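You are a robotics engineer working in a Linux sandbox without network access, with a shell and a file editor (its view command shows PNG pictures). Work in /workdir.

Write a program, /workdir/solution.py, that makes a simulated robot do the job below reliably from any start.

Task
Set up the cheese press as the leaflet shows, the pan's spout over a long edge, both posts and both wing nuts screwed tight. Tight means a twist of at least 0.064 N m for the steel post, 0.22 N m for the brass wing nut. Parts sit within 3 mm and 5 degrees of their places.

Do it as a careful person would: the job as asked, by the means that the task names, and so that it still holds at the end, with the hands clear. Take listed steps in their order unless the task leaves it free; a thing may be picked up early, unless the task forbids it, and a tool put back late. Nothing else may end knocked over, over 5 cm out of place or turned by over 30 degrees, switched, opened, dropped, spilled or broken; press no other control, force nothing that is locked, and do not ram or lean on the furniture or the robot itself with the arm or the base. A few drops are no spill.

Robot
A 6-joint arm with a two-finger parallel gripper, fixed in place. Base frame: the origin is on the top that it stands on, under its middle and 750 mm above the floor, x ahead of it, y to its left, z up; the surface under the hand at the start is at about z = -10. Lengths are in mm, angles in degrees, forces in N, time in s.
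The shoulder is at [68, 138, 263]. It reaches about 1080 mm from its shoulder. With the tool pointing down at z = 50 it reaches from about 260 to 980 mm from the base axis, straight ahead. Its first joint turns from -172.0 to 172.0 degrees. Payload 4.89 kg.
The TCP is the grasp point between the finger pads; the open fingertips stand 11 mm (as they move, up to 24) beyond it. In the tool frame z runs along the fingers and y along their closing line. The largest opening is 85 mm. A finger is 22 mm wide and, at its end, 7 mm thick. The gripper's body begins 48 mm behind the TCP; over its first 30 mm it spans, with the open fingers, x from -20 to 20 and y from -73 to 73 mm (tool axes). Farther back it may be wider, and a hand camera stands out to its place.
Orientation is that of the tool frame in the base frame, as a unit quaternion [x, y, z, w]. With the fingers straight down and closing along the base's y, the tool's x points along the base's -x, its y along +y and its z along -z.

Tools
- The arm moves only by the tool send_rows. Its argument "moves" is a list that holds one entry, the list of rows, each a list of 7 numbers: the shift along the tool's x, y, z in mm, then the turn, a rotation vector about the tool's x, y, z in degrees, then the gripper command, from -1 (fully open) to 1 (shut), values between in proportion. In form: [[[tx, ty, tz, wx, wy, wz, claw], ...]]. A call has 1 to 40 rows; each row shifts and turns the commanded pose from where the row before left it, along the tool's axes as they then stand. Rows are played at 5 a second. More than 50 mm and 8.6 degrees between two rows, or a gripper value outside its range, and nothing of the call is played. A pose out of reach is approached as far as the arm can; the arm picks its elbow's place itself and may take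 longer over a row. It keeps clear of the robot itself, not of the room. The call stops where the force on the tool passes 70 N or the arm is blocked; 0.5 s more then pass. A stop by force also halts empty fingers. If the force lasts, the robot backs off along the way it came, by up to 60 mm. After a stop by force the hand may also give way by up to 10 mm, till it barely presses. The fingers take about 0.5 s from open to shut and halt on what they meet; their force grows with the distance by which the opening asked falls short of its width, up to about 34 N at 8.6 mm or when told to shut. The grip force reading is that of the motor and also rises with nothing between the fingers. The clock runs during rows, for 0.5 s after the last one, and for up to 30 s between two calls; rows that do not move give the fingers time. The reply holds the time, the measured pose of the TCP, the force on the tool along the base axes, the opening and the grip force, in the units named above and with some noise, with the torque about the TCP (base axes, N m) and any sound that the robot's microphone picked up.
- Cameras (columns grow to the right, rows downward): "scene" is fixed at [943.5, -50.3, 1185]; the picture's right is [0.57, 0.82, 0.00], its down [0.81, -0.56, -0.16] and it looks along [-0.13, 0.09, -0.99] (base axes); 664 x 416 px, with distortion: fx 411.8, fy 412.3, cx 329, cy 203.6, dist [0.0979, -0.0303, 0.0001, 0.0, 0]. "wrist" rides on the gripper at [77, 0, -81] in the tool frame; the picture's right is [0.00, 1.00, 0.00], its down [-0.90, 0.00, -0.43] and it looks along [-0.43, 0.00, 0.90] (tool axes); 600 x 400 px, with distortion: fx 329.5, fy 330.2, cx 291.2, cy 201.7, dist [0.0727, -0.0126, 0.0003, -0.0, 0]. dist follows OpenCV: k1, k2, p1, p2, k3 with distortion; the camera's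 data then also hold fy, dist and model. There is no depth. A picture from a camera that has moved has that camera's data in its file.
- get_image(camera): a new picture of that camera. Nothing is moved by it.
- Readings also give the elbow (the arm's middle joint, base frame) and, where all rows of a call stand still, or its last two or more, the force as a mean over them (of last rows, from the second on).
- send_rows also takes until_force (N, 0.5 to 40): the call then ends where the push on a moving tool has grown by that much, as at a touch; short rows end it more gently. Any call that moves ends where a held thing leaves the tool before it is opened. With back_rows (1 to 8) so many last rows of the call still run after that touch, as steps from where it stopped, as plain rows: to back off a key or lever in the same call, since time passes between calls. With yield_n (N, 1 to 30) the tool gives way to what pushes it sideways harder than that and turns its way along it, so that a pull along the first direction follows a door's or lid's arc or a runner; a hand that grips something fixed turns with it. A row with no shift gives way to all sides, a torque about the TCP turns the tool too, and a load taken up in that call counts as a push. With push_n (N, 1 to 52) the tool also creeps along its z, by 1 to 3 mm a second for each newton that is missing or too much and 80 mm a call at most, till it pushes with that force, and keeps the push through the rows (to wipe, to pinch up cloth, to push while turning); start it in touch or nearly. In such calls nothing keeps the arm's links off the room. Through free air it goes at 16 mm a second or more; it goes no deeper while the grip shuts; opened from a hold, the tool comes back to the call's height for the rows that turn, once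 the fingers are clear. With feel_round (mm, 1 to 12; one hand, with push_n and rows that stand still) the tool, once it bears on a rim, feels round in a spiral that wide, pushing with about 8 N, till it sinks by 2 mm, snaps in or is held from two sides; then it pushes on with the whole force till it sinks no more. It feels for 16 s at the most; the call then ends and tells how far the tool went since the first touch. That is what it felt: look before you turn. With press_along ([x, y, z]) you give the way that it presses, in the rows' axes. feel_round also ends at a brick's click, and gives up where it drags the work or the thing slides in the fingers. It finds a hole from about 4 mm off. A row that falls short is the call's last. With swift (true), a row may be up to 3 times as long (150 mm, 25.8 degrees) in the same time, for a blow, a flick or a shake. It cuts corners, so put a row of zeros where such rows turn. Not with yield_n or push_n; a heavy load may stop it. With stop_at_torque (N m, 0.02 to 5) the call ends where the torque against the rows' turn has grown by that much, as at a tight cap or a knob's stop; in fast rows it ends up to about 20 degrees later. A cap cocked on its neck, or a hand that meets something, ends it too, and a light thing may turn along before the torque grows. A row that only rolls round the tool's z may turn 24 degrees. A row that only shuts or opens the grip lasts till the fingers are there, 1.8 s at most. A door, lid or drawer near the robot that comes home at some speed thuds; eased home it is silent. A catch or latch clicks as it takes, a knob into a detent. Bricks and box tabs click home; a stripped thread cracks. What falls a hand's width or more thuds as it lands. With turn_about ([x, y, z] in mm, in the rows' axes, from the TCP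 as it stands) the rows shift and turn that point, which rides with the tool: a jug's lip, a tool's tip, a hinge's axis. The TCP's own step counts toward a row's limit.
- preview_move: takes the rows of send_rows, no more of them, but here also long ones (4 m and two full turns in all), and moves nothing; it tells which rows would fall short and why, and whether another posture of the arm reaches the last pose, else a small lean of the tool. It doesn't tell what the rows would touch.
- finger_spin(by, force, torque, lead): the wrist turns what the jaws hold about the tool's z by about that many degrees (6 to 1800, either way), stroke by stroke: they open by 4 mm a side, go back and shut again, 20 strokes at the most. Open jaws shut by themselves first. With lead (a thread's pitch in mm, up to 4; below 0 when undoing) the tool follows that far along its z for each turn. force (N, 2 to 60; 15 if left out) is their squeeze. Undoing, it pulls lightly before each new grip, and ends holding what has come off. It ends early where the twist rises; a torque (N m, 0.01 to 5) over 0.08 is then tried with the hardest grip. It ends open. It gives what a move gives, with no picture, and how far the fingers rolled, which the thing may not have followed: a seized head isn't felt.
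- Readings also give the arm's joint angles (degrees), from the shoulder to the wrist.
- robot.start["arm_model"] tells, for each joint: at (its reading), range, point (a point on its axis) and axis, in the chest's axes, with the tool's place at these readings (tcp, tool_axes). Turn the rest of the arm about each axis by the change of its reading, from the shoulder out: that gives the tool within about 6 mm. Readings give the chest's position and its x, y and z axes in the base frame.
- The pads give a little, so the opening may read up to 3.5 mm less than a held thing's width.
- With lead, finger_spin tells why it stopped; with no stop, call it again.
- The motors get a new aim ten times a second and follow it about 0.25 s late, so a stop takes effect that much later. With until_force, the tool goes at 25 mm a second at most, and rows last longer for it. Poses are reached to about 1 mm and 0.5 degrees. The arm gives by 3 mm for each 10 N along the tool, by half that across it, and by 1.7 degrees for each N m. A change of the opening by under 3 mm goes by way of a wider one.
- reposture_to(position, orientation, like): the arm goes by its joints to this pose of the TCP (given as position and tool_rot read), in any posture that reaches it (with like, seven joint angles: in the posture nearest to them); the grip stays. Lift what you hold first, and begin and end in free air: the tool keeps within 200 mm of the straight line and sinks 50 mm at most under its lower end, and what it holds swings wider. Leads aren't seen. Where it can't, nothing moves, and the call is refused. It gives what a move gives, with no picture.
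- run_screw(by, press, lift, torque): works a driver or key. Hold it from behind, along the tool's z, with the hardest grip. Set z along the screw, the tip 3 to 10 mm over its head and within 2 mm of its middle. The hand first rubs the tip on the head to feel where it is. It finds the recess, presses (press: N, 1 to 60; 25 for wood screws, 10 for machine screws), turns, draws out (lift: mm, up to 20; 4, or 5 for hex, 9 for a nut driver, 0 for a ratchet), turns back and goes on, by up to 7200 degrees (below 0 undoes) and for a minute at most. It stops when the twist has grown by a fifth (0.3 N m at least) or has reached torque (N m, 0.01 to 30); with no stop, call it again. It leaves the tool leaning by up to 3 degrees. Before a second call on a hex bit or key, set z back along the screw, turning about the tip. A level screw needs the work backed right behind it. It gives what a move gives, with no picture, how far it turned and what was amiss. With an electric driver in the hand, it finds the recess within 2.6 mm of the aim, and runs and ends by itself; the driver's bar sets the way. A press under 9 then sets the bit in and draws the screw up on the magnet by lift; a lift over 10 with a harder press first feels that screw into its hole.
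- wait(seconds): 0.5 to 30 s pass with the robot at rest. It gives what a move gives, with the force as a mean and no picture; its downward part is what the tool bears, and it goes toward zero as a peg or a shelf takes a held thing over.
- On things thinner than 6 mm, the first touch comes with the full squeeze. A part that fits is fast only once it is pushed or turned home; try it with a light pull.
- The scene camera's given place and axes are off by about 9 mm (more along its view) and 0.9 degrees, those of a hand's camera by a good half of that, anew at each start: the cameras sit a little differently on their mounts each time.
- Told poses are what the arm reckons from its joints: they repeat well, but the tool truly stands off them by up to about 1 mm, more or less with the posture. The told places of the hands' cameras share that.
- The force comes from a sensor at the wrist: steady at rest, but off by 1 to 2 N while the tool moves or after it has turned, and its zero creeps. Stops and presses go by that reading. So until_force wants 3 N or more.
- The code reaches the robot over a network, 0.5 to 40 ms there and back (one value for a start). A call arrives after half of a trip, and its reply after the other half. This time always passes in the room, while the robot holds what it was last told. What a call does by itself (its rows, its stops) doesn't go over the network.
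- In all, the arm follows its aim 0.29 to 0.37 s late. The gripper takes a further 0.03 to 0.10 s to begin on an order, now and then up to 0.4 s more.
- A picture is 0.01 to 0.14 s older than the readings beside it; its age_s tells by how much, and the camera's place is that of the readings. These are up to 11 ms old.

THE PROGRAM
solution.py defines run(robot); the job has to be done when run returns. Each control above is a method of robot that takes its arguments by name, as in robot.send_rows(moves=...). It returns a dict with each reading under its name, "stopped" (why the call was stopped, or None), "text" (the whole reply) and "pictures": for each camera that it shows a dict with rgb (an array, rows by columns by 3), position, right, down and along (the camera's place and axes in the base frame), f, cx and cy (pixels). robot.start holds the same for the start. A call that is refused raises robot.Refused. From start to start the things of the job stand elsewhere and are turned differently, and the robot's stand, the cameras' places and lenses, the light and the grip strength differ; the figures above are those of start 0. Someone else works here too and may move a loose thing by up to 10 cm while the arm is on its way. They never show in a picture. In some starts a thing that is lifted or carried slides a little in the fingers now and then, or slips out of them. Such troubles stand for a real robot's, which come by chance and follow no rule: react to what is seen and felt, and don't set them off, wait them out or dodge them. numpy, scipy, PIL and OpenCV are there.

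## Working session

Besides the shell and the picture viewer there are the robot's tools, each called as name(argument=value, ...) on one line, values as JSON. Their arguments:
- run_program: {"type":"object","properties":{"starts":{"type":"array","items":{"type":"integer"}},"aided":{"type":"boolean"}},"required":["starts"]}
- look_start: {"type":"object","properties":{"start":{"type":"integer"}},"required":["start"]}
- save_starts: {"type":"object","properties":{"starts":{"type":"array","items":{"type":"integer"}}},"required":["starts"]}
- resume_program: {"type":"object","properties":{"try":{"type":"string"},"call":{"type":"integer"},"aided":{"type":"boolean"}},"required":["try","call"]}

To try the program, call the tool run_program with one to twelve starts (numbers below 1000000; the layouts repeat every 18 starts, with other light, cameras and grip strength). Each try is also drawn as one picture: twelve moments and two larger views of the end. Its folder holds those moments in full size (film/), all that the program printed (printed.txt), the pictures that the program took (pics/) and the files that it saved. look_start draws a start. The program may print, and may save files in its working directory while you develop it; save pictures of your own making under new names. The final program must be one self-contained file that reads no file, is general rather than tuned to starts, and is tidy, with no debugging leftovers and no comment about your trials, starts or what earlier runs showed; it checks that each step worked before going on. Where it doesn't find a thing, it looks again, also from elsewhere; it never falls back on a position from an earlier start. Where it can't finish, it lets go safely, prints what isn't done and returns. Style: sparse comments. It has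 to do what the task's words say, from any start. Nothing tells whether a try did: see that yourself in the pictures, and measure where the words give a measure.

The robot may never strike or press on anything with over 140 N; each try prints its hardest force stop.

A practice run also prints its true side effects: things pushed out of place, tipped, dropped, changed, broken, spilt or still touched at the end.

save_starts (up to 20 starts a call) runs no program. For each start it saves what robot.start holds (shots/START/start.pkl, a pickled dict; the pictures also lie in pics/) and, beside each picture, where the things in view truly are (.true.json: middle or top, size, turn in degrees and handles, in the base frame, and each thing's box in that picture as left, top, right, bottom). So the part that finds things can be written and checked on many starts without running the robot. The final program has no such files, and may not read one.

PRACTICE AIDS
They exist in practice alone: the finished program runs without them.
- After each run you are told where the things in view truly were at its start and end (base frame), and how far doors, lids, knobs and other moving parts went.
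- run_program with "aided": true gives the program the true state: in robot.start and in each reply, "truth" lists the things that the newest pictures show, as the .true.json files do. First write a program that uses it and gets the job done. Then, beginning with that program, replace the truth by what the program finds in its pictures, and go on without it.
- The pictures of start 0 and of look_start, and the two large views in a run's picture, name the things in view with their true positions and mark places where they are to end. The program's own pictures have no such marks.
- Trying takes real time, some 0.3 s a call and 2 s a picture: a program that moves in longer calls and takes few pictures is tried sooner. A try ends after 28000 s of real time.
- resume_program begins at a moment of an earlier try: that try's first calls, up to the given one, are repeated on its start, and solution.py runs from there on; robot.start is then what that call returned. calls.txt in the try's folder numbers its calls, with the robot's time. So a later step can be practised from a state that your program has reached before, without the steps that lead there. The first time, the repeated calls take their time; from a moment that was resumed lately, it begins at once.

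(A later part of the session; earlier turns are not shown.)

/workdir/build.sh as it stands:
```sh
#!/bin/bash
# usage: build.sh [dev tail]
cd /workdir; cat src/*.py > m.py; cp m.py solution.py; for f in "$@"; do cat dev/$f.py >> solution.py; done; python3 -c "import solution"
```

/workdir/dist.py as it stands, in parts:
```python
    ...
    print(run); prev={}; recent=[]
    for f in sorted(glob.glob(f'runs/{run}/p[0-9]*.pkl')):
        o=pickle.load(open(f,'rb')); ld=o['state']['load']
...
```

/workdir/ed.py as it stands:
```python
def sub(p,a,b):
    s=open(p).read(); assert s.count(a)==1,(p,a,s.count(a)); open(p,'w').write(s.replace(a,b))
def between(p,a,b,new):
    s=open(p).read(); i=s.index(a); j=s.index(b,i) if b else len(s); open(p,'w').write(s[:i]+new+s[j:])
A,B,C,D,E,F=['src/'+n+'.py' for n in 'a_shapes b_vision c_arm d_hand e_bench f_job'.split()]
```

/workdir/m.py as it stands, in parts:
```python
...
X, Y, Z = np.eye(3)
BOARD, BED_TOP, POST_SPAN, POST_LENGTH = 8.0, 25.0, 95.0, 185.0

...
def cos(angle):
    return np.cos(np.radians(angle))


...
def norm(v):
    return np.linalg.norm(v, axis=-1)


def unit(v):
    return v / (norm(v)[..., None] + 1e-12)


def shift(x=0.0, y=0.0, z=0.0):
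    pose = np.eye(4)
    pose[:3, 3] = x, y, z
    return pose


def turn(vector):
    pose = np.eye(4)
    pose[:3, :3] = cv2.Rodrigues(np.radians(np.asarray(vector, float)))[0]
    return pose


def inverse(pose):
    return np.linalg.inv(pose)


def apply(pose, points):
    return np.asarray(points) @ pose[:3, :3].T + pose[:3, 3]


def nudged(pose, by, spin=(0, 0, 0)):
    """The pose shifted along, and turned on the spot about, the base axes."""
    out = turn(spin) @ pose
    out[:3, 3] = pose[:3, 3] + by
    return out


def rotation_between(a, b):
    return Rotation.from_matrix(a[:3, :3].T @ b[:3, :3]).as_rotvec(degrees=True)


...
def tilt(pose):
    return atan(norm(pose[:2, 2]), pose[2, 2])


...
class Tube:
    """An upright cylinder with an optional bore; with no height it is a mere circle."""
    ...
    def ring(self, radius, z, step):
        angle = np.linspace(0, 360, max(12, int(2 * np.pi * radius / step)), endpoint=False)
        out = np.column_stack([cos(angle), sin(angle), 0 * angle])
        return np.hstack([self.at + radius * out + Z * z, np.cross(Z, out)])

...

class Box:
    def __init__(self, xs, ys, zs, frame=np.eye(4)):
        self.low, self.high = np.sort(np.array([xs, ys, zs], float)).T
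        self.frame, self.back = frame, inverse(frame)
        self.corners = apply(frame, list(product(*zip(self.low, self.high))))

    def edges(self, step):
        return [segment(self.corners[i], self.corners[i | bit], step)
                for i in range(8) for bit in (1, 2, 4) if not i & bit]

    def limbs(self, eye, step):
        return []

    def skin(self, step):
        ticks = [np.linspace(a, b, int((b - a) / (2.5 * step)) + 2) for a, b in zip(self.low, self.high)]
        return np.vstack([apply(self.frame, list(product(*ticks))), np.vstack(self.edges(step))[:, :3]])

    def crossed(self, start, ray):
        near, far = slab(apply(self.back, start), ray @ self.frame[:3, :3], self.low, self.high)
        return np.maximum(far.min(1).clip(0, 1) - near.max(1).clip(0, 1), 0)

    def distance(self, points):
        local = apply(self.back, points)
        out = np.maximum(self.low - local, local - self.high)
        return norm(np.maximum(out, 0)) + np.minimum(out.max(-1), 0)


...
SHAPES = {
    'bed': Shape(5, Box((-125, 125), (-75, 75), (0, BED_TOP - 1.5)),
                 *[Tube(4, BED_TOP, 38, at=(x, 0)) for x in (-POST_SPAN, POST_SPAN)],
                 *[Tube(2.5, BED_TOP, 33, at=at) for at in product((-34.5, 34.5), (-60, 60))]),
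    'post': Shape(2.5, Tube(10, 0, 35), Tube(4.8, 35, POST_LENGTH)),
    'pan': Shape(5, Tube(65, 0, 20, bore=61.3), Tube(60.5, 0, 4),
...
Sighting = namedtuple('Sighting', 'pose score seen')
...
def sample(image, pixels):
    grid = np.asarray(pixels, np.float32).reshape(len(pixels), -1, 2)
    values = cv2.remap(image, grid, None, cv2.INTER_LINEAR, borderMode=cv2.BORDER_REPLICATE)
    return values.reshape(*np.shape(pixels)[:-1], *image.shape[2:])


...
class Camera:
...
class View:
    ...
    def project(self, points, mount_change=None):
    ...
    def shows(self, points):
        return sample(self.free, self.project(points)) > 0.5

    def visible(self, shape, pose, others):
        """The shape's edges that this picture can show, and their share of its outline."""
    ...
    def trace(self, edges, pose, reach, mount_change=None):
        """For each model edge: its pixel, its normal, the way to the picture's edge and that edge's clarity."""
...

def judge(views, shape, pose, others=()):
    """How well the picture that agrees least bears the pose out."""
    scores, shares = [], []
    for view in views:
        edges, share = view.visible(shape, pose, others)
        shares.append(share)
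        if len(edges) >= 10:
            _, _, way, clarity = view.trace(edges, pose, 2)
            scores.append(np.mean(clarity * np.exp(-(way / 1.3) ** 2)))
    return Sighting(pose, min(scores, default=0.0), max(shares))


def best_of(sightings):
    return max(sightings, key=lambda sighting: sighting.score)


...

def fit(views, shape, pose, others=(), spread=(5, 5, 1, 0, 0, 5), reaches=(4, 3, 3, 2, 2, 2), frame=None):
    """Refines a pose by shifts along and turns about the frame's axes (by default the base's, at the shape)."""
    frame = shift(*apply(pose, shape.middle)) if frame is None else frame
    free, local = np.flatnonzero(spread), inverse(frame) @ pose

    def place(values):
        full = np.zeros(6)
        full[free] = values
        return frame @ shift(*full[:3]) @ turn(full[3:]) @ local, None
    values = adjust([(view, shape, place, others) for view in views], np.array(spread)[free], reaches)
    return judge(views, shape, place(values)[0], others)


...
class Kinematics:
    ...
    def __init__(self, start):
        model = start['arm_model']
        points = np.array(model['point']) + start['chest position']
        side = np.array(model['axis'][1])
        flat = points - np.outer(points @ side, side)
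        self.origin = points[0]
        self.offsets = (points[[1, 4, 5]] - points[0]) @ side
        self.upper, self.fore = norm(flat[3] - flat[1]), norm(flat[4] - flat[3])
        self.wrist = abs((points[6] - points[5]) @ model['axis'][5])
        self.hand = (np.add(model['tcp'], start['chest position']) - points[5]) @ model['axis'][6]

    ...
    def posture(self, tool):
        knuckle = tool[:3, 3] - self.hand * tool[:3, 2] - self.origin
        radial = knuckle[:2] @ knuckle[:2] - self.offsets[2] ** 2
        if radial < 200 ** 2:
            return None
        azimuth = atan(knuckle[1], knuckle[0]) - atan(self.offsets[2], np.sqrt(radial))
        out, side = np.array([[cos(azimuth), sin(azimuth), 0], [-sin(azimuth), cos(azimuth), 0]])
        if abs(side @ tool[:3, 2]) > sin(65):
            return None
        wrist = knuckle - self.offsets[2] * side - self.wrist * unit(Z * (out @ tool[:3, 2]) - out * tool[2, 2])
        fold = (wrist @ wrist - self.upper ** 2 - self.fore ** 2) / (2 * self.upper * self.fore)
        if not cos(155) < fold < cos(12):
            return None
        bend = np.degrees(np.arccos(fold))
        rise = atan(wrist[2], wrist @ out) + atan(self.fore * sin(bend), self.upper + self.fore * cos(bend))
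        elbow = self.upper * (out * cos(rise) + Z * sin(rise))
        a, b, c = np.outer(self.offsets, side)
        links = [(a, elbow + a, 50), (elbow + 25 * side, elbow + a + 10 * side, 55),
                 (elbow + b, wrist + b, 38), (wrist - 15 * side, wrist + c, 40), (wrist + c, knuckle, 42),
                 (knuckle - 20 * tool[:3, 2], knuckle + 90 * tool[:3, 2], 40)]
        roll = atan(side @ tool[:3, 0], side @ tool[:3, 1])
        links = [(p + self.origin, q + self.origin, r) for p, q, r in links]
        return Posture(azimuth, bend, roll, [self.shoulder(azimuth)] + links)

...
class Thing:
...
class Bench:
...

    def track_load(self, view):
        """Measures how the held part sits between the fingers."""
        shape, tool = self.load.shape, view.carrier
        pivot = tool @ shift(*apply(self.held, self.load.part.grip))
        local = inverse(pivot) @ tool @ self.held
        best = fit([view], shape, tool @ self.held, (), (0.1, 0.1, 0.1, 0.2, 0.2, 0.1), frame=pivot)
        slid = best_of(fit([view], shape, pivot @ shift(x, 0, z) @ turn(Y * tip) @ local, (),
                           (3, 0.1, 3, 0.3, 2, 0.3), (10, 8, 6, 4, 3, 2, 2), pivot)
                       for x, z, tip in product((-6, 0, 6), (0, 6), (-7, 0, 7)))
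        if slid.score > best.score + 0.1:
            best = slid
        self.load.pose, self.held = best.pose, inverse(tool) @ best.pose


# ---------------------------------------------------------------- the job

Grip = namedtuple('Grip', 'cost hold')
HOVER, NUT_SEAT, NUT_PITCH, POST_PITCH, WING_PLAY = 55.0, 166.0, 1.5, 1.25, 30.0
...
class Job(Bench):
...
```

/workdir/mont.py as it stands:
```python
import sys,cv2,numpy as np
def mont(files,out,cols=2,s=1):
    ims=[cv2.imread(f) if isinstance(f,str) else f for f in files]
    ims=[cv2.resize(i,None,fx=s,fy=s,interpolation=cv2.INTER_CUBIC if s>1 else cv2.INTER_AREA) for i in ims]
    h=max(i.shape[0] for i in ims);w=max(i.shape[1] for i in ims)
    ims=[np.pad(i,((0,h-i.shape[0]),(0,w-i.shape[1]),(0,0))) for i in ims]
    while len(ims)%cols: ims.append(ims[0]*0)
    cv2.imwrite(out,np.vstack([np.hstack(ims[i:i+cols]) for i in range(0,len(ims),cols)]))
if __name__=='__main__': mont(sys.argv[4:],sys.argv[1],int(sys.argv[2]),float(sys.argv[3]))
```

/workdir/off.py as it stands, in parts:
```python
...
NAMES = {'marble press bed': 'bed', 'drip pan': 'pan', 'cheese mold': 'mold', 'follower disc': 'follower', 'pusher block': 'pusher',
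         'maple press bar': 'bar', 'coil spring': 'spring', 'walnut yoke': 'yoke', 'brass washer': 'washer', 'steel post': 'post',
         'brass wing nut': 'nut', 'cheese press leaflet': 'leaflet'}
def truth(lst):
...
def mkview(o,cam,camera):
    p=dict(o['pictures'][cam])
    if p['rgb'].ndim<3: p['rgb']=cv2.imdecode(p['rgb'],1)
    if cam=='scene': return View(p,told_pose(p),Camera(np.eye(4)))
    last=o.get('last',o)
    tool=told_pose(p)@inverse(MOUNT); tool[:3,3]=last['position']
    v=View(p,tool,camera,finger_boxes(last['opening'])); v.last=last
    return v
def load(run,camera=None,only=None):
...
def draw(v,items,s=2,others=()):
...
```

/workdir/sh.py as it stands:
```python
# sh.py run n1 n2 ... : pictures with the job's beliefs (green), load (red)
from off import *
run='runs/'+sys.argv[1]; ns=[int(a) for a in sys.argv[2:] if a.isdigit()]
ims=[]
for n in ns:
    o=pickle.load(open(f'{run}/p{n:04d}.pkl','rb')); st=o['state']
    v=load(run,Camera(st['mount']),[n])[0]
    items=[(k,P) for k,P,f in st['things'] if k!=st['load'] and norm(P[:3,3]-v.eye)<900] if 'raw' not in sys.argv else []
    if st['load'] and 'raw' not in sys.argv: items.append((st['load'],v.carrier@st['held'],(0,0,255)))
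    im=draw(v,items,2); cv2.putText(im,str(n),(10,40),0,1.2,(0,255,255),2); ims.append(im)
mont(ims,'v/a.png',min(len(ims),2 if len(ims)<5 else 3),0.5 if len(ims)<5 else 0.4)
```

View /workdir/v/a.png

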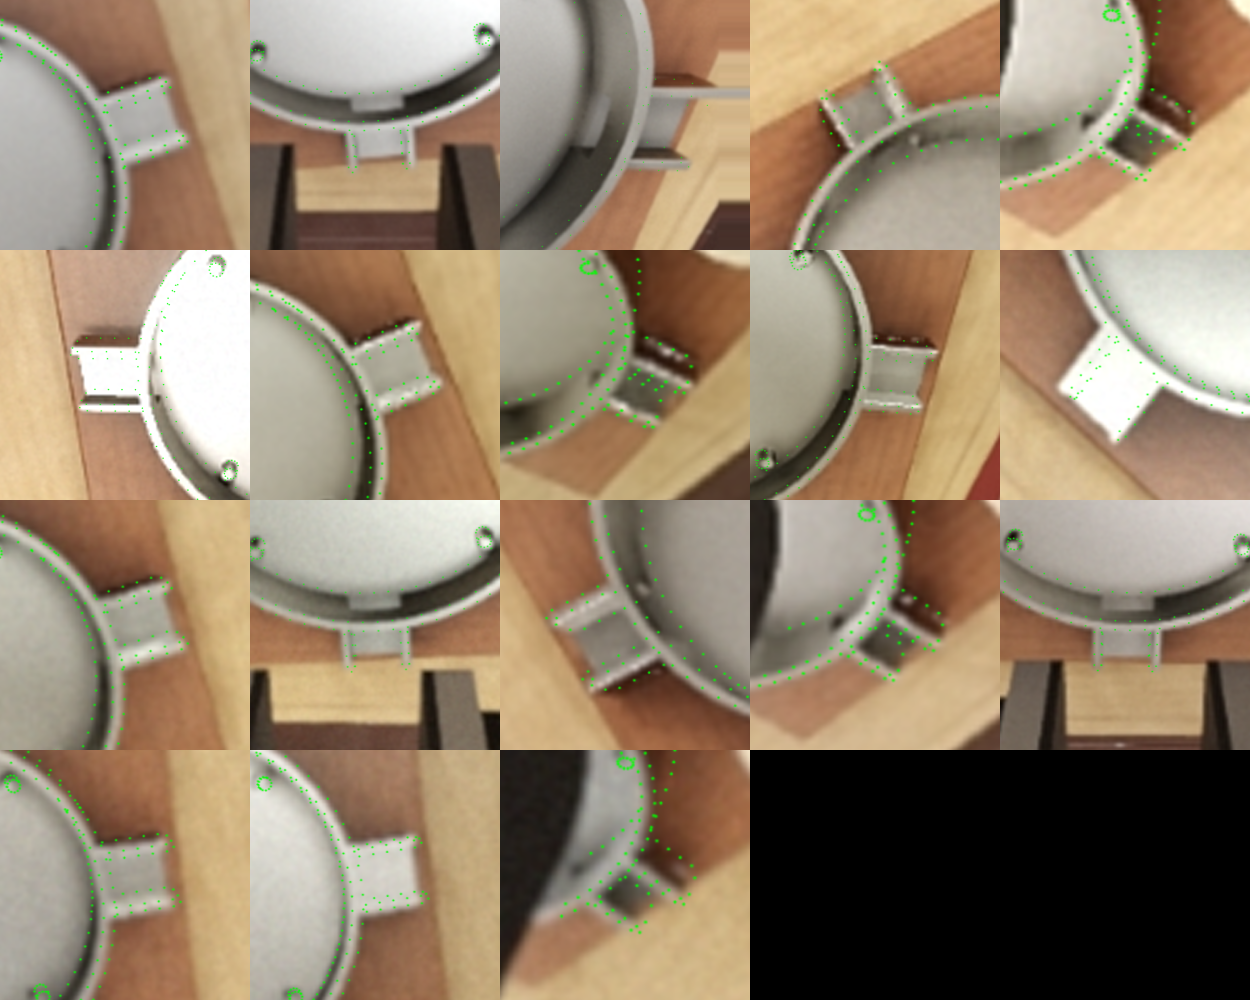

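```bash
cd /workdir; python3 - <<'E'
from ed import *
sub(B,'def fit(views','''def spout_bearing(views, pose):
    """How far from where the pan's pose has it a grey tongue sticks out over the wood; None if none does."""
    angles = np.arange(-180, 180, 2.0)
    patch = np.array(list(product((-7, 0, 7, -22, 22), (-74, -79, -84), [5])))
    points = np.vstack([apply(pose @ turn(Z * angle), patch) for angle in angles])
    contrasts = []
    for view in views:
        colour = sample(view.image, view.project(points))
        grey = (colour[:, 2] / colour[:, 0]).reshape(-1, 5, 3).mean(2)
        shown = view.shows(points).reshape(len(angles), -1).all(1)
        contrasts.append(shown * (grey[:, :3].mean(1) - grey[:, 3:].max(1)))
    contrast = np.max(contrasts, 0)
    return angles[contrast.argmax()] if contrast.max() > 0.05 else None


def fit(views''')
E
./build.sh log full; sed -i 's/    return angles\[contrast.argmax()\] if contrast.max() > 0.05 else None/    return angles[contrast.argmax()], round(float(contrast.max()),2), round(float(contrast[abs(angles)>16].max()),2)/' m.py; python3 - <<'E'
from off import *
for run in sorted(glob.glob('runs/01[034]_start*')):
    out=[]
    for f in sorted(glob.glob(f'{run}/p[0-9]*.pkl')):
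        o=pickle.load(open(f,'rb'))
        if 'wrist' not in o['pictures']: continue
        v=mkview(o,'wrist',Camera(o['state']['mount'] if 'state' in o else np.load('cal%s.npy'%run.split('start')[1])))
        for kk,P in truth(o['truth']):
            if kk=='pan' and judge([v],SHAPES['pan'],P).seen>0.7 and judge([v],SHAPES['pan'],P).score>0.25: a,b,c=spout_bearing([v],P); out.append(f"{a:.0f}:{b}/{c}"+'B'*int(P[2,3]>12))
    print(run[5:],*out)
o=pickle.load(open('runs/014_start7/p0113.pkl','rb')); st=o['state']; v=mkview(o,'wrist',Camera(st['mount'])); P=v.carrier@st['held']; sh=SHAPES['post']
print([t for t in o['truth'] if 'post' in t['name']],apply(P,sh.middle))
for d in range(0,30,2):
    Q=nudged(P,-Z*d); pivot=v.carrier@shift(z=10)
    s=fit([v],sh,Q,(),(1,.1,1,.3,1,.3),(6,4,3,2,2),pivot); print(d,round(s.score,3),apply(s.pose,sh.middle)-apply(P,sh.middle),round(tilt(s.pose),1))
mont([draw(v,[('post',P,(0,0,255))]),draw(v,[('post',nudged(P,-Z*19),(0,0,255))])],'v/a.png',2,0.6)
E
./build.sh log full
```

```text
010_start1 -2:0.19/0.01
010_start12 -2:0.19/0.01
010_start2 2:0.16/0.03 30:0.08/0.08
010_start6 2:0.16/0.01 -30:0.02/0.02
013_start0 -2:0.19/0.02 44:0.02/0.02 0:0.12/0.02 0:0.12/0.03B 2:0.13/0.0B 6:0.01/0.01B 0:0.01/0.0B 110:0.01/0.01B -76:0.01/0.01B 52:0.0/0.0B 114:0.0/0.0B 0:0.02/0.01B 0:0.01/0.0B 2:0.04/0.03B -44:0.03/0.03B 2:0.05/0.03B 0:0.06/0.02B 92:0.03/0.03B 2:0.08/0.01B
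014_start1 -2:0.19/0.03 6:0.15/0.04 -76:0.03/0.03 6:0.15/0.04 84:0.03/0.03 6:0.16/0.05 -74:0.02/0.02 0:0.18/0.03 -78:0.03/0.03 6:0.16/0.05 84:0.02/0.02 0:0.17/0.03 88:0.02/0.02
014_start12 -2:0.2/0.01 2:0.17/0.03 0:0.13/0.03 0:0.11/0.03B 0:0.13/0.04B 0:0.14/0.02B 2:0.13/0.01B 0:0.13/0.01B 2:0.13/0.01B -2:0.1/0.01B 0:0.13/0.02B 2:0.13/0.01B 0:0.13/0.04B 0:0.14/0.03B 0:0.1/0.03B
014_start2 0:0.15/0.02
014_start21 -48:0.03/0.03 -2:0.2/0.01 0:0.19/0.02 -64:0.04/0.04
014_start27 0:0.19/0.02 2:0.16/0.04 0:0.18/0.02 2:0.16/0.01
014_start7 0:0.18/0.03 -2:0.16/0.01 -2:0.19/0.03 -2:0.18/0.02 0:0.18/0.02
[{'name': 'steel post', 'centre': [565.0, 15.0, 118.0], 'size': [20.0, 20.0, 185.0], 'yaw': 14.0, 'tilt': 0, 'foot_top_z': [25.0, 210.0]}, {'name': 'steel post', 'centre': [697.0, 151.0, 135.0], 'size': [20.0, 20.0, 185.0], 'yaw': -29.0, 'tilt': 1, 'foot_top_z': [42.0, 228.0]}] [696.74 151.31 154.31]
0 0.406 [ 0.24 -0.31 -0.  ] 0.4
2 0.434 [-0.01 -0.04 -2.11] 0.3
4 0.458 [-0.12  0.06 -4.1 ] 0.3
6 0.497 [-0.21  0.17 -6.18] 0.3
8 0.488 [-0.14  0.12 -8.29] 0.3
10 0.582 [ -0.76   0.73 -10.84] 0.5
12 0.595 [ -0.51   0.5  -11.83] 0.7
14 0.591 [ -0.2    0.25 -14.02] 0.4
16 0.59 [  0.13  -0.05 -16.61] 0.5
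18 0.604 [  0.45  -0.35 -17.93] 0.5
20 0.58 [  0.64  -0.51 -20.04] 0.6
22 0.546 [  0.73  -0.6  -21.9 ] 0.7
24 0.546 [  0.86  -0.71 -23.93] 0.8
26 0.513 [ -0.12   0.21 -26.22] 0.4
28 0.524 [  0.16  -0.05 -27.62] 0.4
```

View /workdir/v/a.png

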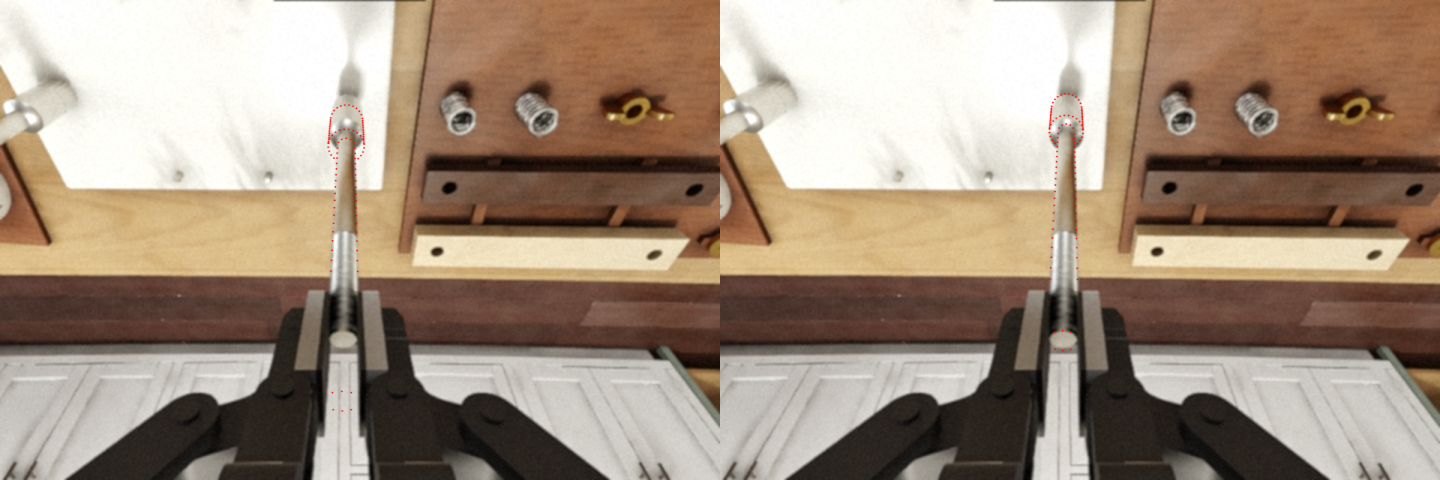

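```bash
cd /workdir; python3 - <<'E'
from off import *
s=pickle.load(open('shots/9/start.pkl','rb')); print(s['arm_model']['range'])
# thread line and dome of the post: brightness profile along the axis in held pictures
ims=[]
for run,n in [('013_start0',None),('014_start27',None),('014_start12',None)]:
    for f in sorted(glob.glob(f'runs/{run}/p[0-9]*.pkl')):
        o=pickle.load(open(f,'rb'))
        if o['stack'][:2]==['look','inspect']:
            v=mkview(o,'wrist',Camera(o['state']['mount']))
            P=min([P for k,P in truth(o['truth']) if k=='post'],key=lambda P:norm(P[:3,3]-v.eye))
            P=fit([v],SHAPES['post'],P,(),(1,1,0,0,0,0)).pose
            side=unit(np.cross(Z,v.eye-P[:3,3])); fr=np.cross(side,Z)
            zz,xx=np.meshgrid(np.arange(200,-40,-0.25),np.arange(-16,16,0.25),indexing='ij')
            im=sample(v.rgb,v.project(P[:3,3]+4.8*fr+zz[...,None]*Z+xx[...,None]*side))[...,::-1].copy()
            for z in range(0,200,20): cv2.putText(im,'-%d'%z,(0,int((200-z)*4)+4),0,0.4,(0,0,255),1)
            ims.append(im); break
    for f in sorted(glob.glob(f'runs/{run}/p[0-9]*.pkl')):
        o=pickle.load(open(f,'rb'))
        if o['state']['load']=='post':
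            v=mkview(o,'wrist',Camera(o['state']['mount']))
            P=min([P for k,P in truth(o['truth']) if k=='post'],key=lambda P:norm(P[:3,3]-v.eye))
            side=unit(np.cross(Z,v.eye-P[:3,3])); fr=np.cross(side,Z)
            im=sample(v.rgb,v.project(P[:3,3]+4.8*fr+zz[...,None]*Z+xx[...,None]*side))[...,::-1].copy()
            for z in range(0,200,20): cv2.putText(im,'-%d'%z,(0,int((200-z)*4)+4),0,0.4,(0,0,255),1)
            ims.append(im)
cv2.imwrite('v/a.png',np.hstack(ims))
E
```

```text
[[-170.0, 170.0], [-95.0, 112.0], [0.0, 0.0], [2.0, 164.0], [-66.0, 273.0], [-170.0, 170.0], [-175.0, 175.0]]
```

View /workdir/v/a.png

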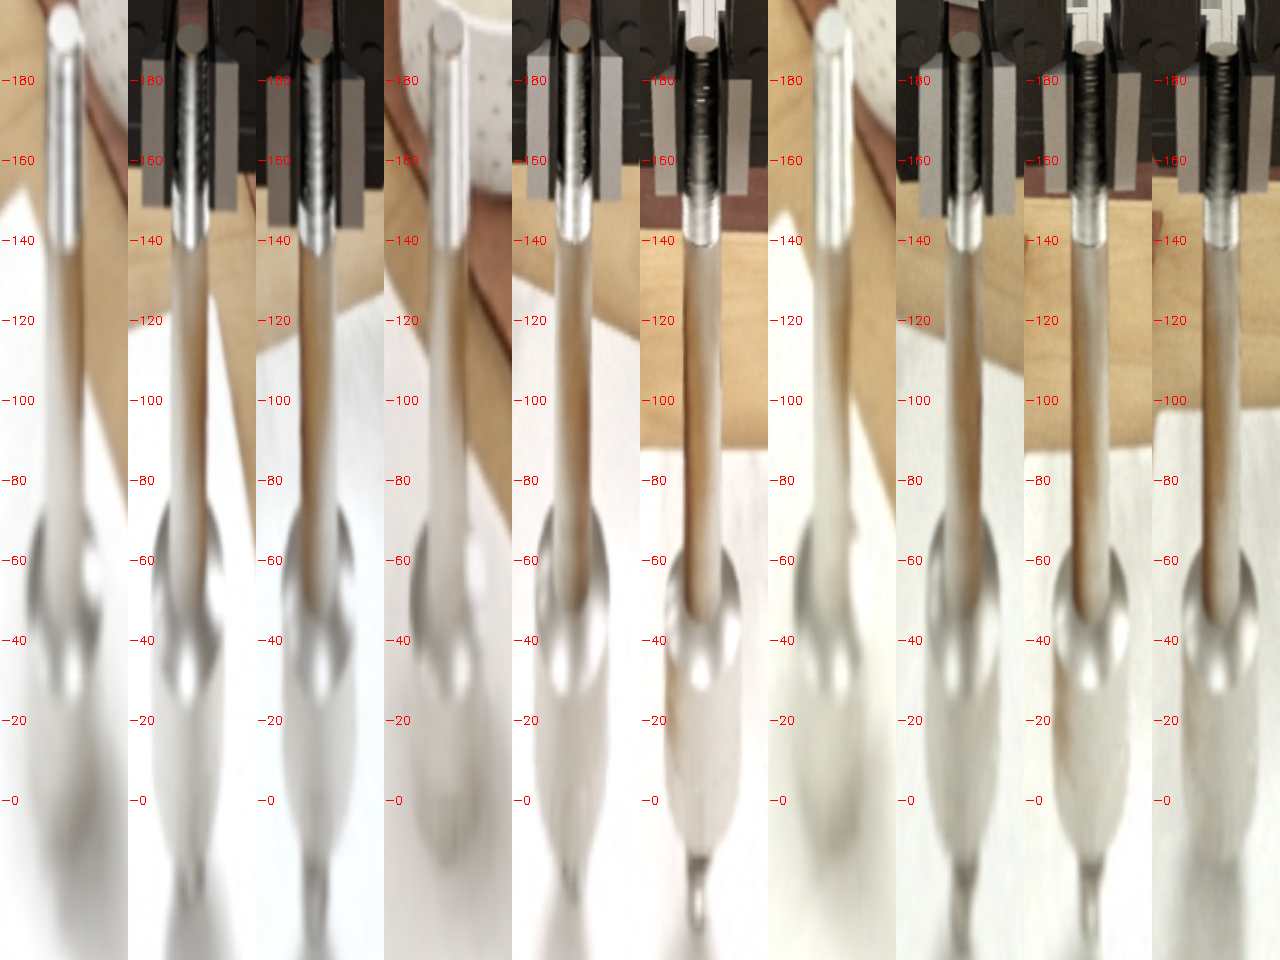

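```bash
cd /workdir; python3 - <<'E'
from ed import *
sub(A,'class Box:','''class Circle(Tube):
    """A level circle that counts for more than its length."""

    def __init__(self, radius, z):
        super().__init__(radius, z, z)

    def edges(self, step):
        return [self.ring(self.radius, self.top, step / 3)]


class Box:''')
sub(A,"Tube(10, 0, 35), Tube(4.8, 35, POST_LENGTH)),","Tube(10, 0, 35), Tube(4.8, 35, 184), Circle(4.9, 139), Circle(4.2, 185)),")
sub(A,"BOARD, BED_TOP, POST_SPAN, POST_LENGTH = 8.0, 25.0, 95.0, 185.0","BOARD, BED_TOP, POST_SPAN = 8.0, 25.0, 95.0")
sub(B,"contrast.max() > 0.05","contrast.max() > 0.09")
between(B,'def judge','def best_of','''def judge(views, shape, pose, others=(), upright_weight=1.0):
    """How well the picture that agrees least bears the pose out."""
    scores, shares = [], []
    for view in views:
        edges, share = view.visible(shape, pose, others)
        shares.append(share)
        if len(edges) >= 10:
            _, normal, way, clarity = view.trace(edges, pose, 2)
            scores.append(np.average(clarity * np.exp(-(way / 1.3) ** 2), weights=normal ** 2 @ [upright_weight, 1] + 1e-9))
    return Sighting(pose, min(scores, default=0.0), max(shares))


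''')
sub(C,'cos(155)','cos(160)')
between(E,'    def track_load',None,'''    def track_load(self, view):
        """Measures how the held part sits between the fingers, where it can slide and tip."""
        shape, tool = self.load.shape, view.carrier
        pivot = tool @ shift(*apply(self.held, self.load.part.grip))
        local = inverse(pivot) @ tool @ self.held

        def tried(slide, tip, spread, reaches):
            start = nudged(pivot, -Z * slide) @ turn(Y * tip) @ local
            return judge([view], shape, fit([view], shape, start, (), spread, reaches, pivot).pose, (), 0.2)
        best = tried(0, 0, (0.2, 0.15, 0.2, 0.3, 0.2, 0.15), (4, 3, 2, 2))
        tips = {'post': (0, -2, 2, -5, 5), 'bar': range(-24, 25, 6), 'yoke': range(-24, 25, 6)}.get(self.load.kind, (0, -8, 8))
        slid = best_of(tried(slide, tip, (0.4, 0.15, 1, 0.3, 1, 0.2), (8, 6, 4, 3, 2, 2))
                       for slide, tip in product(range(-3, 28, 3), tips))
        if slid.score > best.score + 0.1:
            best = slid
        self.load.pose, self.held = best.pose, inverse(tool) @ best.pose
''')
E
./build.sh log full; cat > t3.py <<'E'
from off import *
class R: pass
seen={}
for run in sys.argv[1:]:
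    r=R(); r.start=pickle.load(open(f'runs/{run}/start.pkl','rb')); j=Job(r); lastn=-9; prev=None
    for f in sorted(glob.glob(f'runs/{run}/p[0-9]*.pkl')):
        o=pickle.load(open(f,'rb')); st=o['state']; k=st['load']
        if k and prev is None:
            v=mkview(o,'wrist',Camera(st['mount'])); P=v.carrier@st['held']; sh=SHAPES[k]; mid=(sh.bounds.low+sh.bounds.high)/2
            T=min([t for t in o['truth'] if NAMES.get(t['name'])==k],key=lambda t:norm(t['centre']-apply(P,mid)))
            s=f"{run[4:]} {f[-8:-4]} {k} t{T['tilt']} e0 {np.round(apply(P,mid)-T['centre'],1)}"
            for d in (0,3,7,14):
                j.load=Thing(k,P); j.held=inverse(v.carrier)@nudged(P,Z*d); t=time.time(); j.track_load(v)
                e=apply(j.load.pose,mid)-T['centre']
                s+=f" | {norm(e[:2]):.1f} {e[2]:.1f} t{tilt(j.load.pose):.0f}"
            print(s,round(time.time()-t,1),flush=True)
        prev=k
E
python3 t3.py 013_start0 014_start7 > /tmp/a.txt & python3 t3.py 014_start12 014_start27 014_start1 > /tmp/b.txt; wait; cat /tmp/a.txt /tmp/b.txt
```

```text
start0 0029 post t0 e0 [0.1 0.7 2.7] | 0.9 2.8 t1 | 1.3 0.4 t1 | 1.3 0.6 t1 | 1.3 0.7 t1 1.1
start0 0069 post t1 e0 [-0.8  0.9 -0.5] | 0.7 0.5 t1 | 0.7 0.5 t1 | 0.7 0.7 t1 | 0.7 0.9 t1 1.2
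start0 0237 pan t0 e0 [ 0.2  1.5 -0.1] | 0.7 -1.1 t1 | 0.7 -1.1 t1 | 0.7 -1.1 t1 | 0.7 -1.4 t1 1.1
start0 0261 mold t1 e0 [0.4 0.4 0.9] | 0.2 0.9 t1 | 0.2 0.8 t1 | 0.2 0.9 t1 | 0.2 0.9 t1 0.7
start0 0284 follower t0 e0 [-0.   0.3 -0.3] | 0.3 -0.1 t0 | 0.2 0.4 t0 | 0.3 0.2 t0 | 0.3 0.3 t0 0.6
start0 0308 pusher t0 e0 [-0.4 -0.2  0.2] | 0.3 -0.6 t1 | 0.3 -0.6 t1 | 0.2 -0.5 t1 | 0.2 -0.4 t1 0.5
start0 0332 bar t0 e0 [-0.   0.4  0.1] | 0.6 2.2 t1 | 0.6 3.1 t0 | 0.3 12.4 t5 | 0.3 13.4 t6 1.3
start0 0356 spring t1 e0 [ 0.4  0.3 -1.5] | 0.6 -1.5 t0 | 0.6 -1.4 t1 | 0.5 -1.1 t0 | 1.0 -5.2 t8 0.4
start0 0380 spring t0 e0 [-0.   0.6 -7.1] | 0.5 -9.8 t1 | 0.8 -1.1 t8 | 0.7 0.2 t7 | 0.6 1.1 t1 0.5
start0 0477 spring t1 e0 [-0.2  0.5 -7.4] | 1.0 -16.9 t8 | 0.5 -1.1 t8 | 0.5 -0.3 t8 | 0.5 -0.1 t7 0.3
start0 0553 yoke t0 e0 [-0.3  0.2 -0.3] | 0.3 -0.3 t0 | 0.3 -0.2 t0 | 0.4 0.1 t0 | 0.4 18.6 t6 1.6
start0 0577 washer t0 e0 [ 0.1  0.4 -0.8] | 0.5 -0.7 t0 | 0.5 -0.6 t0 | 0.8 -1.1 t0 | 0.7 -0.9 t0 0.5
start0 0601 washer t0 e0 [ 0.7  0.1 -0.1] | 0.9 0.1 t0 | 0.8 0.3 t0 | 0.7 0.5 t0 | 1.1 -0.0 t0 0.3
start0 0625 nut t0 e0 [-0.1 -0.1 -1.2] | 0.2 -1.0 t0 | 0.1 -0.4 t0 | 0.0 -0.2 t0 | 0.3 -0.8 t1 0.4
start0 0649 nut t0 e0 [ 0.7  0.1 -0.8] | 0.8 -0.7 t0 | 0.8 -0.5 t0 | 0.6 -0.2 t0 | 1.0 -0.8 t0 0.4
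start7 0034 post t0 e0 [-0.3 -0.7  0.2] | 0.9 0.2 t0 | 0.9 0.6 t0 | 0.9 0.8 t0 | 1.0 0.2 t0 0.8
start7 0113 post t1 e0 [-0.3  0.3 19.3] | 1.7 -0.6 t1 | 1.6 -0.6 t1 | 1.6 -0.7 t1 | 0.9 5.7 t0 1.0
start12 0041 post t0 e0 [-0.6 -0.8 -0.4] | 1.0 -0.2 t0 | 1.2 0.2 t1 | 1.0 6.7 t0 | 1.1 0.2 t1 1.2
start12 0082 post t1 e0 [ 1.  -1.3 -0.2] | 1.6 -0.3 t0 | 0.9 -0.4 t1 | 1.0 -0.5 t1 | 0.8 -0.3 t0 0.9
start12 0133 pan t1 e0 [-0.4  0.   0.4] | 0.2 0.3 t0 | 0.3 0.0 t1 | 0.2 0.7 t1 | 0.3 -0.5 t0 0.7
start12 0157 mold t1 e0 [ 0.3 -1.5 -0.3] | 1.2 -0.9 t1 | 1.2 -0.9 t1 | 1.3 -1.0 t1 | 1.1 -0.8 t1 0.7
start12 0180 follower t0 e0 [ 0.  -0.3 -0.8] | 0.4 -0.7 t0 | 0.5 -0.6 t0 | 0.5 -0.6 t0 | 0.5 -0.8 t0 0.5
start12 0202 pusher t1 e0 [-0.9 -0.3 -0.1] | 0.7 -0.9 t1 | 0.7 -0.9 t1 | 0.7 -0.8 t1 | 0.7 -0.8 t1 0.4
start12 0226 bar t0 e0 [ 0.  -0.4  0.2] | 0.7 -1.3 t6 | 0.7 -1.3 t6 | 0.7 -2.5 t6 | 0.8 15.6 t7 1.1
start12 0250 spring t0 e0 [-0.5 -0.1 -0.8] | 0.5 -0.8 t0 | 0.4 -0.9 t1 | 0.5 -0.6 t1 | 0.6 -4.6 t9 0.3
start12 0274 spring t0 e0 [ 0.2 -1.1 -0.3] | 1.2 -0.2 t0 | 1.1 0.3 t1 | 1.4 0.9 t8 | 1.6 -0.9 t8 0.3
start12 0300 yoke t1 e0 [ 0.3 -0.8 -0.4] | 1.0 1.7 t6 | 1.5 9.8 t11 | 1.5 10.6 t11 | 1.6 11.2 t11 0.9
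start12 0324 washer t1 e0 [-0.8 -0.1 -0.1] | 0.9 -0.3 t0 | 0.8 -0.4 t0 | 0.8 -0.5 t0 | 1.0 -0.2 t0 0.3
start12 0341 washer t1 e0 [-0.8 -0.6  0.2] | 1.0 0.3 t0 | 1.1 0.3 t0 | 1.1 0.1 t0 | 1.2 -0.0 t0 0.3
start12 0358 washer t1 e0 [-0.8 -0.6  0. ] | 1.1 0.1 t0 | 1.1 0.0 t1 | 1.1 -0.1 t1 | 1.2 -0.2 t1 0.3
start12 0379 washer t1 e0 [-1.4 -1.  -0.6] | 1.7 -0.4 t1 | 1.7 -0.3 t1 | 1.7 -0.4 t1 | 1.8 -0.5 t1 0.3
start12 0396 washer t0 e0 [-0.8 -0.4 -0.4] | 0.9 -0.5 t0 | 0.9 -0.6 t1 | 1.0 -0.7 t0 | 1.1 -0.8 t0 0.3
start12 0413 washer t2 e0 [-1.1 -0.8  0.1] | 1.4 0.4 t2 | 1.4 0.5 t2 | 1.4 0.4 t2 | 1.4 0.3 t2 0.3
start27 0044 post t0 e0 [1.9 0.  1.7] | 1.9 0.6 t0 | 1.7 0.4 t0 | 1.8 0.5 t0 | 1.9 0.4 t0 0.8
start27 0106 post t0 e0 [0.8 0.3 0.2] | 0.7 0.4 t0 | 0.6 0.9 t0 | 1.0 1.1 t1 | 0.9 1.1 t1 0.7
start1 0058 post t1 e0 [-0.4 -0.  -0.7] | 0.4 -0.5 t1 | 0.8 -0.3 t1 | 0.7 -0.1 t1 | 0.9 -0.5 t1 0.9
start1 0099 post t1 e0 [ 0.2 -0.9 -0.2] | 0.6 0.6 t0 | 0.6 0.6 t0 | 0.6 0.6 t0 | 0.7 0.6 t0 1.1
start1 0140 pan t4 e0 [  0.1 -16.1  -1.8] | 15.8 -3.8 t6 | 15.8 -2.2 t7 | 15.8 -3.0 t7 | 15.7 -2.8 t7 0.9
start1 0190 pan t5 e0 [  0.4 -17.4  -1.8] | 17.5 -1.8 t7 | 17.5 -1.9 t7 | 17.5 -2.8 t6 | 17.5 -2.5 t6 1.0
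start1 0239 pan t4 e0 [  0.3 -16.6  -1.8] | 16.6 -1.9 t1 | 16.3 -0.9 t7 | 16.3 -0.6 t7 | 17.2 14.5 t1 0.9
start1 0288 pan t5 e0 [ -0.3 -16.5  -2.3] | 16.2 -2.5 t7 | 16.2 -2.5 t7 | 16.2 -2.2 t7 | 16.2 -2.8 t7 0.6
start1 0342 pan t7 e0 [  0.4 -17.1  -0.1] | 17.2 -0.3 t8 | 17.2 -0.5 t8 | 17.1 -1.8 t7 | 17.1 -1.6 t7 0.8
start1 0396 pan t5 e0 [ -0.4 -15.7  -2.3] | 15.5 -2.9 t7 | 15.5 -2.9 t7 | 15.4 -3.7 t7 | 15.5 -3.4 t7 0.7
```

```bash
cd /workdir; python3 sh.py 014_start12 226 300 250 324; cp v/a.png v/b.png; python3 sh.py 013_start0 332 553; python3 -c "
import cv2,numpy as np
cv2.imwrite('v/a.png',np.vstack([cv2.imread('v/b.png'),cv2.imread('v/a.png')]))"
```

```text
(no output)
```

View /workdir/v/a.png

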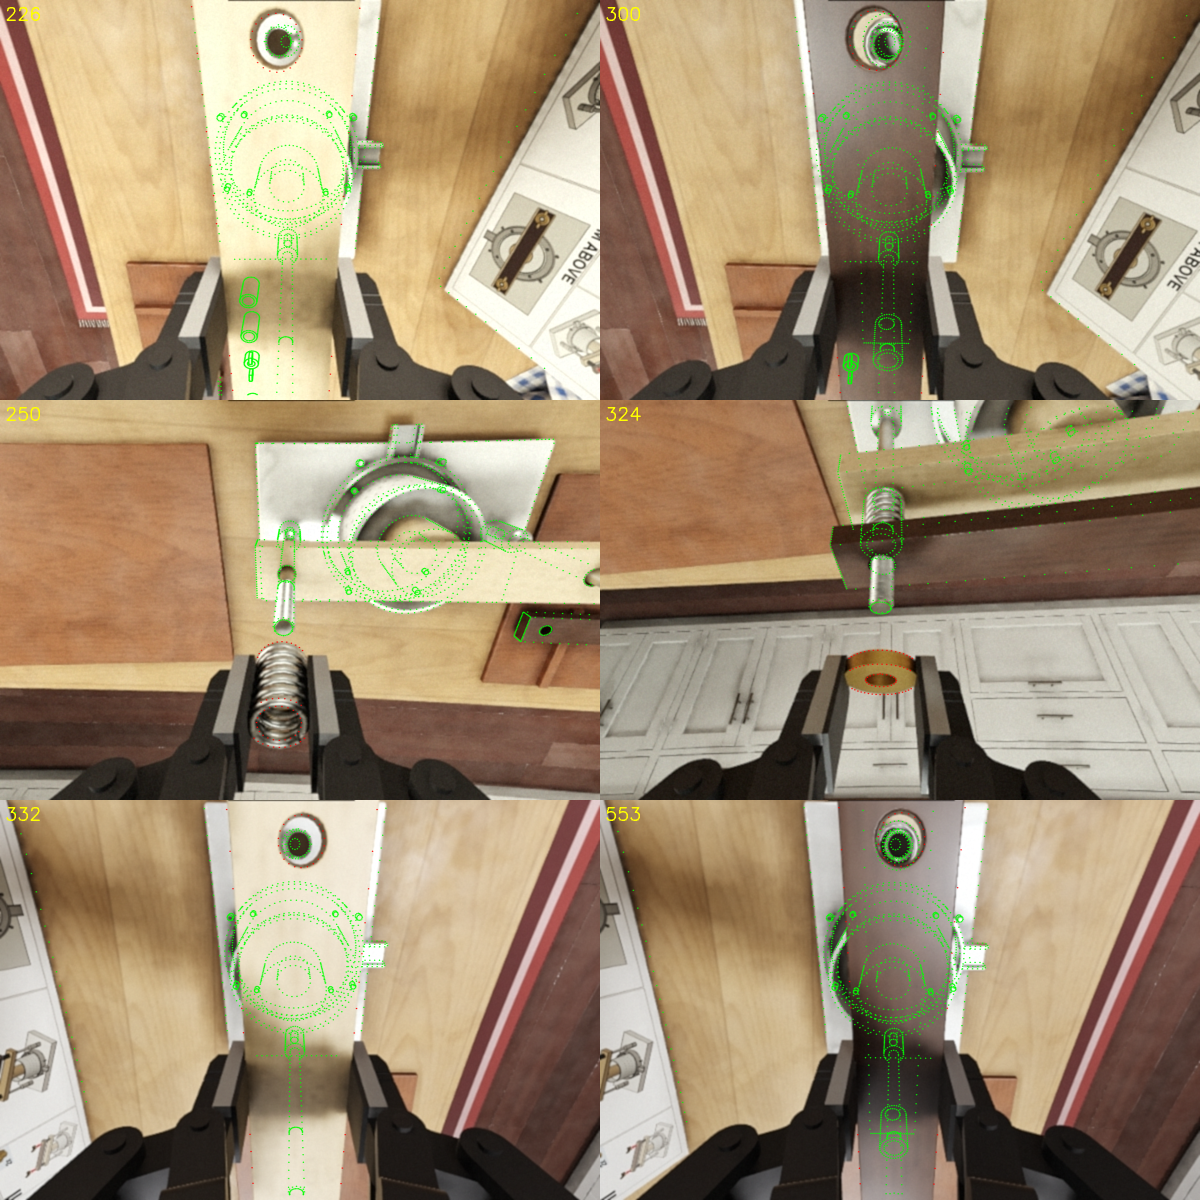

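```bash
cd /workdir; python3 - <<'E'
from ed import *
between(E,'    def track_load',None,'''    def track_load(self, view):
        """Measures how the held part sits between the fingers, where it can slide and tip."""
        kind, shape, tool = self.load.kind, self.load.shape, view.carrier
        pivot = tool @ shift(*apply(self.held, self.load.part.grip))
        local = inverse(pivot) @ tool @ self.held

        def tried(slide, tip, spread, reaches):
            pose = fit([view], shape, nudged(pivot, -Z * slide) @ turn(Y * tip) @ local, (), spread, reaches, pivot).pose
            seen = judge([view], shape, pose, (), 0.2 if kind == 'post' else 1)
            return seen._replace(score=seen.score - min(0.1, 0.015 * norm(rotation_between(tool @ self.held, pose))))
        best = tried(0, 0, (0.2, 0.3, 0.2, 0.3, 0.1, 0.2), (4, 3, 2, 2))
        tips = range(-24, 25, 4) if kind in BARS else (0, -2, 2, -5, 5) if kind == 'post' else (0, -7, 7, -14, 14)
        slid = best_of(tried(slide, tip, (0.3, 0.3, 1, 0.3, 0.6 if tip else 0.1, 0.2), (8, 6, 4, 3, 2, 2))
                       for slide, tip in product(np.arange(-3, min(shape.height, 36), 2.5), tips))
        if slid.score > best.score + 0.08:
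            best = slid
        self.load.pose, self.held = best.pose, inverse(tool) @ best.pose
''')
sub(E,"GAZE =","BARS = 'bar', 'yoke'\nGAZE =")
E
./build.sh log full; python3 t3.py 013_start0 014_start7 > /tmp/a.txt & python3 t3.py 014_start12 014_start27  > /tmp/b.txt; wait; cat /tmp/a.txt /tmp/b.txt | grep -E 'post|bar|yoke|spring'
```

```text
start0 0029 post t0 e0 [0.1 0.7 2.7] | 0.9 2.8 t0 | 1.3 0.9 t1 | 1.2 1.1 t1 | 1.2 1.2 t1 1.1
start0 0069 post t1 e0 [-0.8  0.9 -0.5] | 0.8 1.1 t1 | 0.8 0.9 t1 | 1.0 8.1 t0 | 1.1 8.4 t0 1.1
start0 0332 bar t0 e0 [-0.   0.4  0.1] | 0.4 0.1 t0 | 0.2 -0.7 t0 | 0.3 -0.1 t0 | 0.3 -0.3 t0 1.6
start0 0356 spring t1 e0 [ 0.4  0.3 -1.5] | 0.6 -1.5 t0 | 0.5 -1.1 t0 | 0.6 -1.4 t0 | 0.7 -1.8 t0 0.7
start0 0380 spring t0 e0 [-0.   0.6 -7.1] | 0.7 -7.1 t0 | 0.8 -0.2 t7 | 0.4 -0.2 t0 | 0.8 0.0 t7 0.7
start0 0477 spring t1 e0 [-0.2  0.5 -7.4] | 0.7 -4.0 t14 | 0.6 -1.2 t0 | 0.6 2.1 t0 | 0.5 2.0 t0 0.6
start0 0553 yoke t0 e0 [-0.3  0.2 -0.3] | 0.3 -0.3 t0 | 0.4 -0.1 t0 | 0.4 -0.3 t0 | 0.6 8.6 t0 1.2
start7 0034 post t0 e0 [-0.3 -0.7  0.2] | 0.8 0.2 t0 | 0.8 1.0 t0 | 0.9 0.8 t0 | 0.9 0.7 t0 1.7
start7 0113 post t1 e0 [-0.3  0.3 19.3] | 1.9 -0.5 t1 | 1.8 -0.6 t1 | 1.7 -0.7 t1 | 1.7 -0.7 t1 1.1
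start12 0041 post t0 e0 [-0.6 -0.8 -0.4] | 1.0 -0.2 t0 | 1.3 0.3 t1 | 1.0 6.7 t0 | 1.6 12.6 t1 1.7
start12 0082 post t1 e0 [ 1.  -1.3 -0.2] | 1.6 -0.3 t0 | 1.8 -0.4 t0 | 1.7 -0.3 t0 | 1.6 -0.3 t0 1.7
start12 0226 bar t0 e0 [ 0.  -0.4  0.2] | 0.5 0.1 t0 | 0.7 -0.5 t0 | 0.6 -0.3 t0 | 0.7 -0.3 t0 1.3
start12 0250 spring t0 e0 [-0.5 -0.1 -0.8] | 0.5 -0.8 t0 | 0.5 -0.7 t0 | 0.4 -0.9 t0 | 0.4 -0.9 t0 0.9
start12 0274 spring t0 e0 [ 0.2 -1.1 -0.3] | 1.2 -0.2 t0 | 0.9 0.5 t0 | 1.0 0.1 t0 | 1.7 1.6 t14 0.9
start12 0300 yoke t1 e0 [ 0.3 -0.8 -0.4] | 1.0 -0.4 t0 | 1.0 -1.3 t0 | 1.0 -0.8 t0 | 1.1 7.5 t0 1.1
start27 0044 post t0 e0 [1.9 0.  1.7] | 1.8 0.6 t0 | 1.9 0.3 t0 | 1.9 0.5 t0 | 1.9 0.4 t0 1.5
start27 0106 post t0 e0 [0.8 0.3 0.2] | 0.7 0.9 t0 | 0.7 0.9 t0 | 0.9 0.8 t0 | 0.8 0.8 t0 1.4
```

```bash
cd /workdir; grep -E 'twist<' runs/014_start27/log.txt | sed -E 's/.*(twist<[a-z]).*tz ([-0-9.]+) o.*/\1 \2/' | awk '{printf "%s%s ", ($1=="twist<h"?"\nR":""), $2}'; echo; grep feel_round runs/014_start7/log.txt runs/013_start0/log.txt | sed -E 's/.*log.txt://; s/feel_round<.*press_along=[^]]*\]//' | cut -c1-260 | awk 'NR<=4 || NR==9|| NR>=17'
```

```text
-0.05 -0.06 -0.05 -0.05 -0.05 -0.05 0.03 0.02 0.02 0.02 0.01 0.01 0.0 -0.01 0.02 0.01 0.01 0.01 0.02 0.03 0.06 0.05 0.04 0.04 0.05 0.04 -0.06 -0.04 0.05 0.04 0.03 0.02 0.03 0.02 0.01 0.01 0.01 0.0 -0.02 -0.01 0.0 -0.02 -0.04 -0.03 -0.04 -0.03 0.0 -0.01 0.0 -0.01 0.02 0.01 0.02 0.02 0.02 0.0 -0.01 -0.02 -0.09 -0.03 -0.03 -0.01 -0.01 -0.02 0.0 0.07 0.06 
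40 171.8  [565.5 14.2 212.9] F [-0.36 0.02 6.22] tz 0.01 o 9.6 j6 16.1 the tool went since the first touch=[2.0, -0.5, -0.7]
48 197.6  [563.6 16.1 212.3] F [0.02 -0.13 6.43] tz -0.04 o 9.6 j6 16.2 the tool went since the first touch=[0.0, 1.8, -0.8]
54 221.3  [566.3 15.4 211.6] F [-0.18 0.14 6.21] tz -0.02 o 9.6 j6 16.2 the tool went since the first touch=[1.9, -0.4, -0.8]
62 247.5  [563.9 15.7 210.8] F [-0.19 -0.21 6.21] tz -0.01 o 9.6 j6 16.1 the tool went since the first touch=[0.4, 1.3, -0.8]
148 511.9  [700.0 150.3 224.5] F [0.33 1.82 6.16] tz 0.03 o 9.2 j6 50.3 stopped=stopped in row 2: it sank and bears again, or is held from two sides;  the tool went since the first touch=[-0.9, 0.8, -0.2]
```

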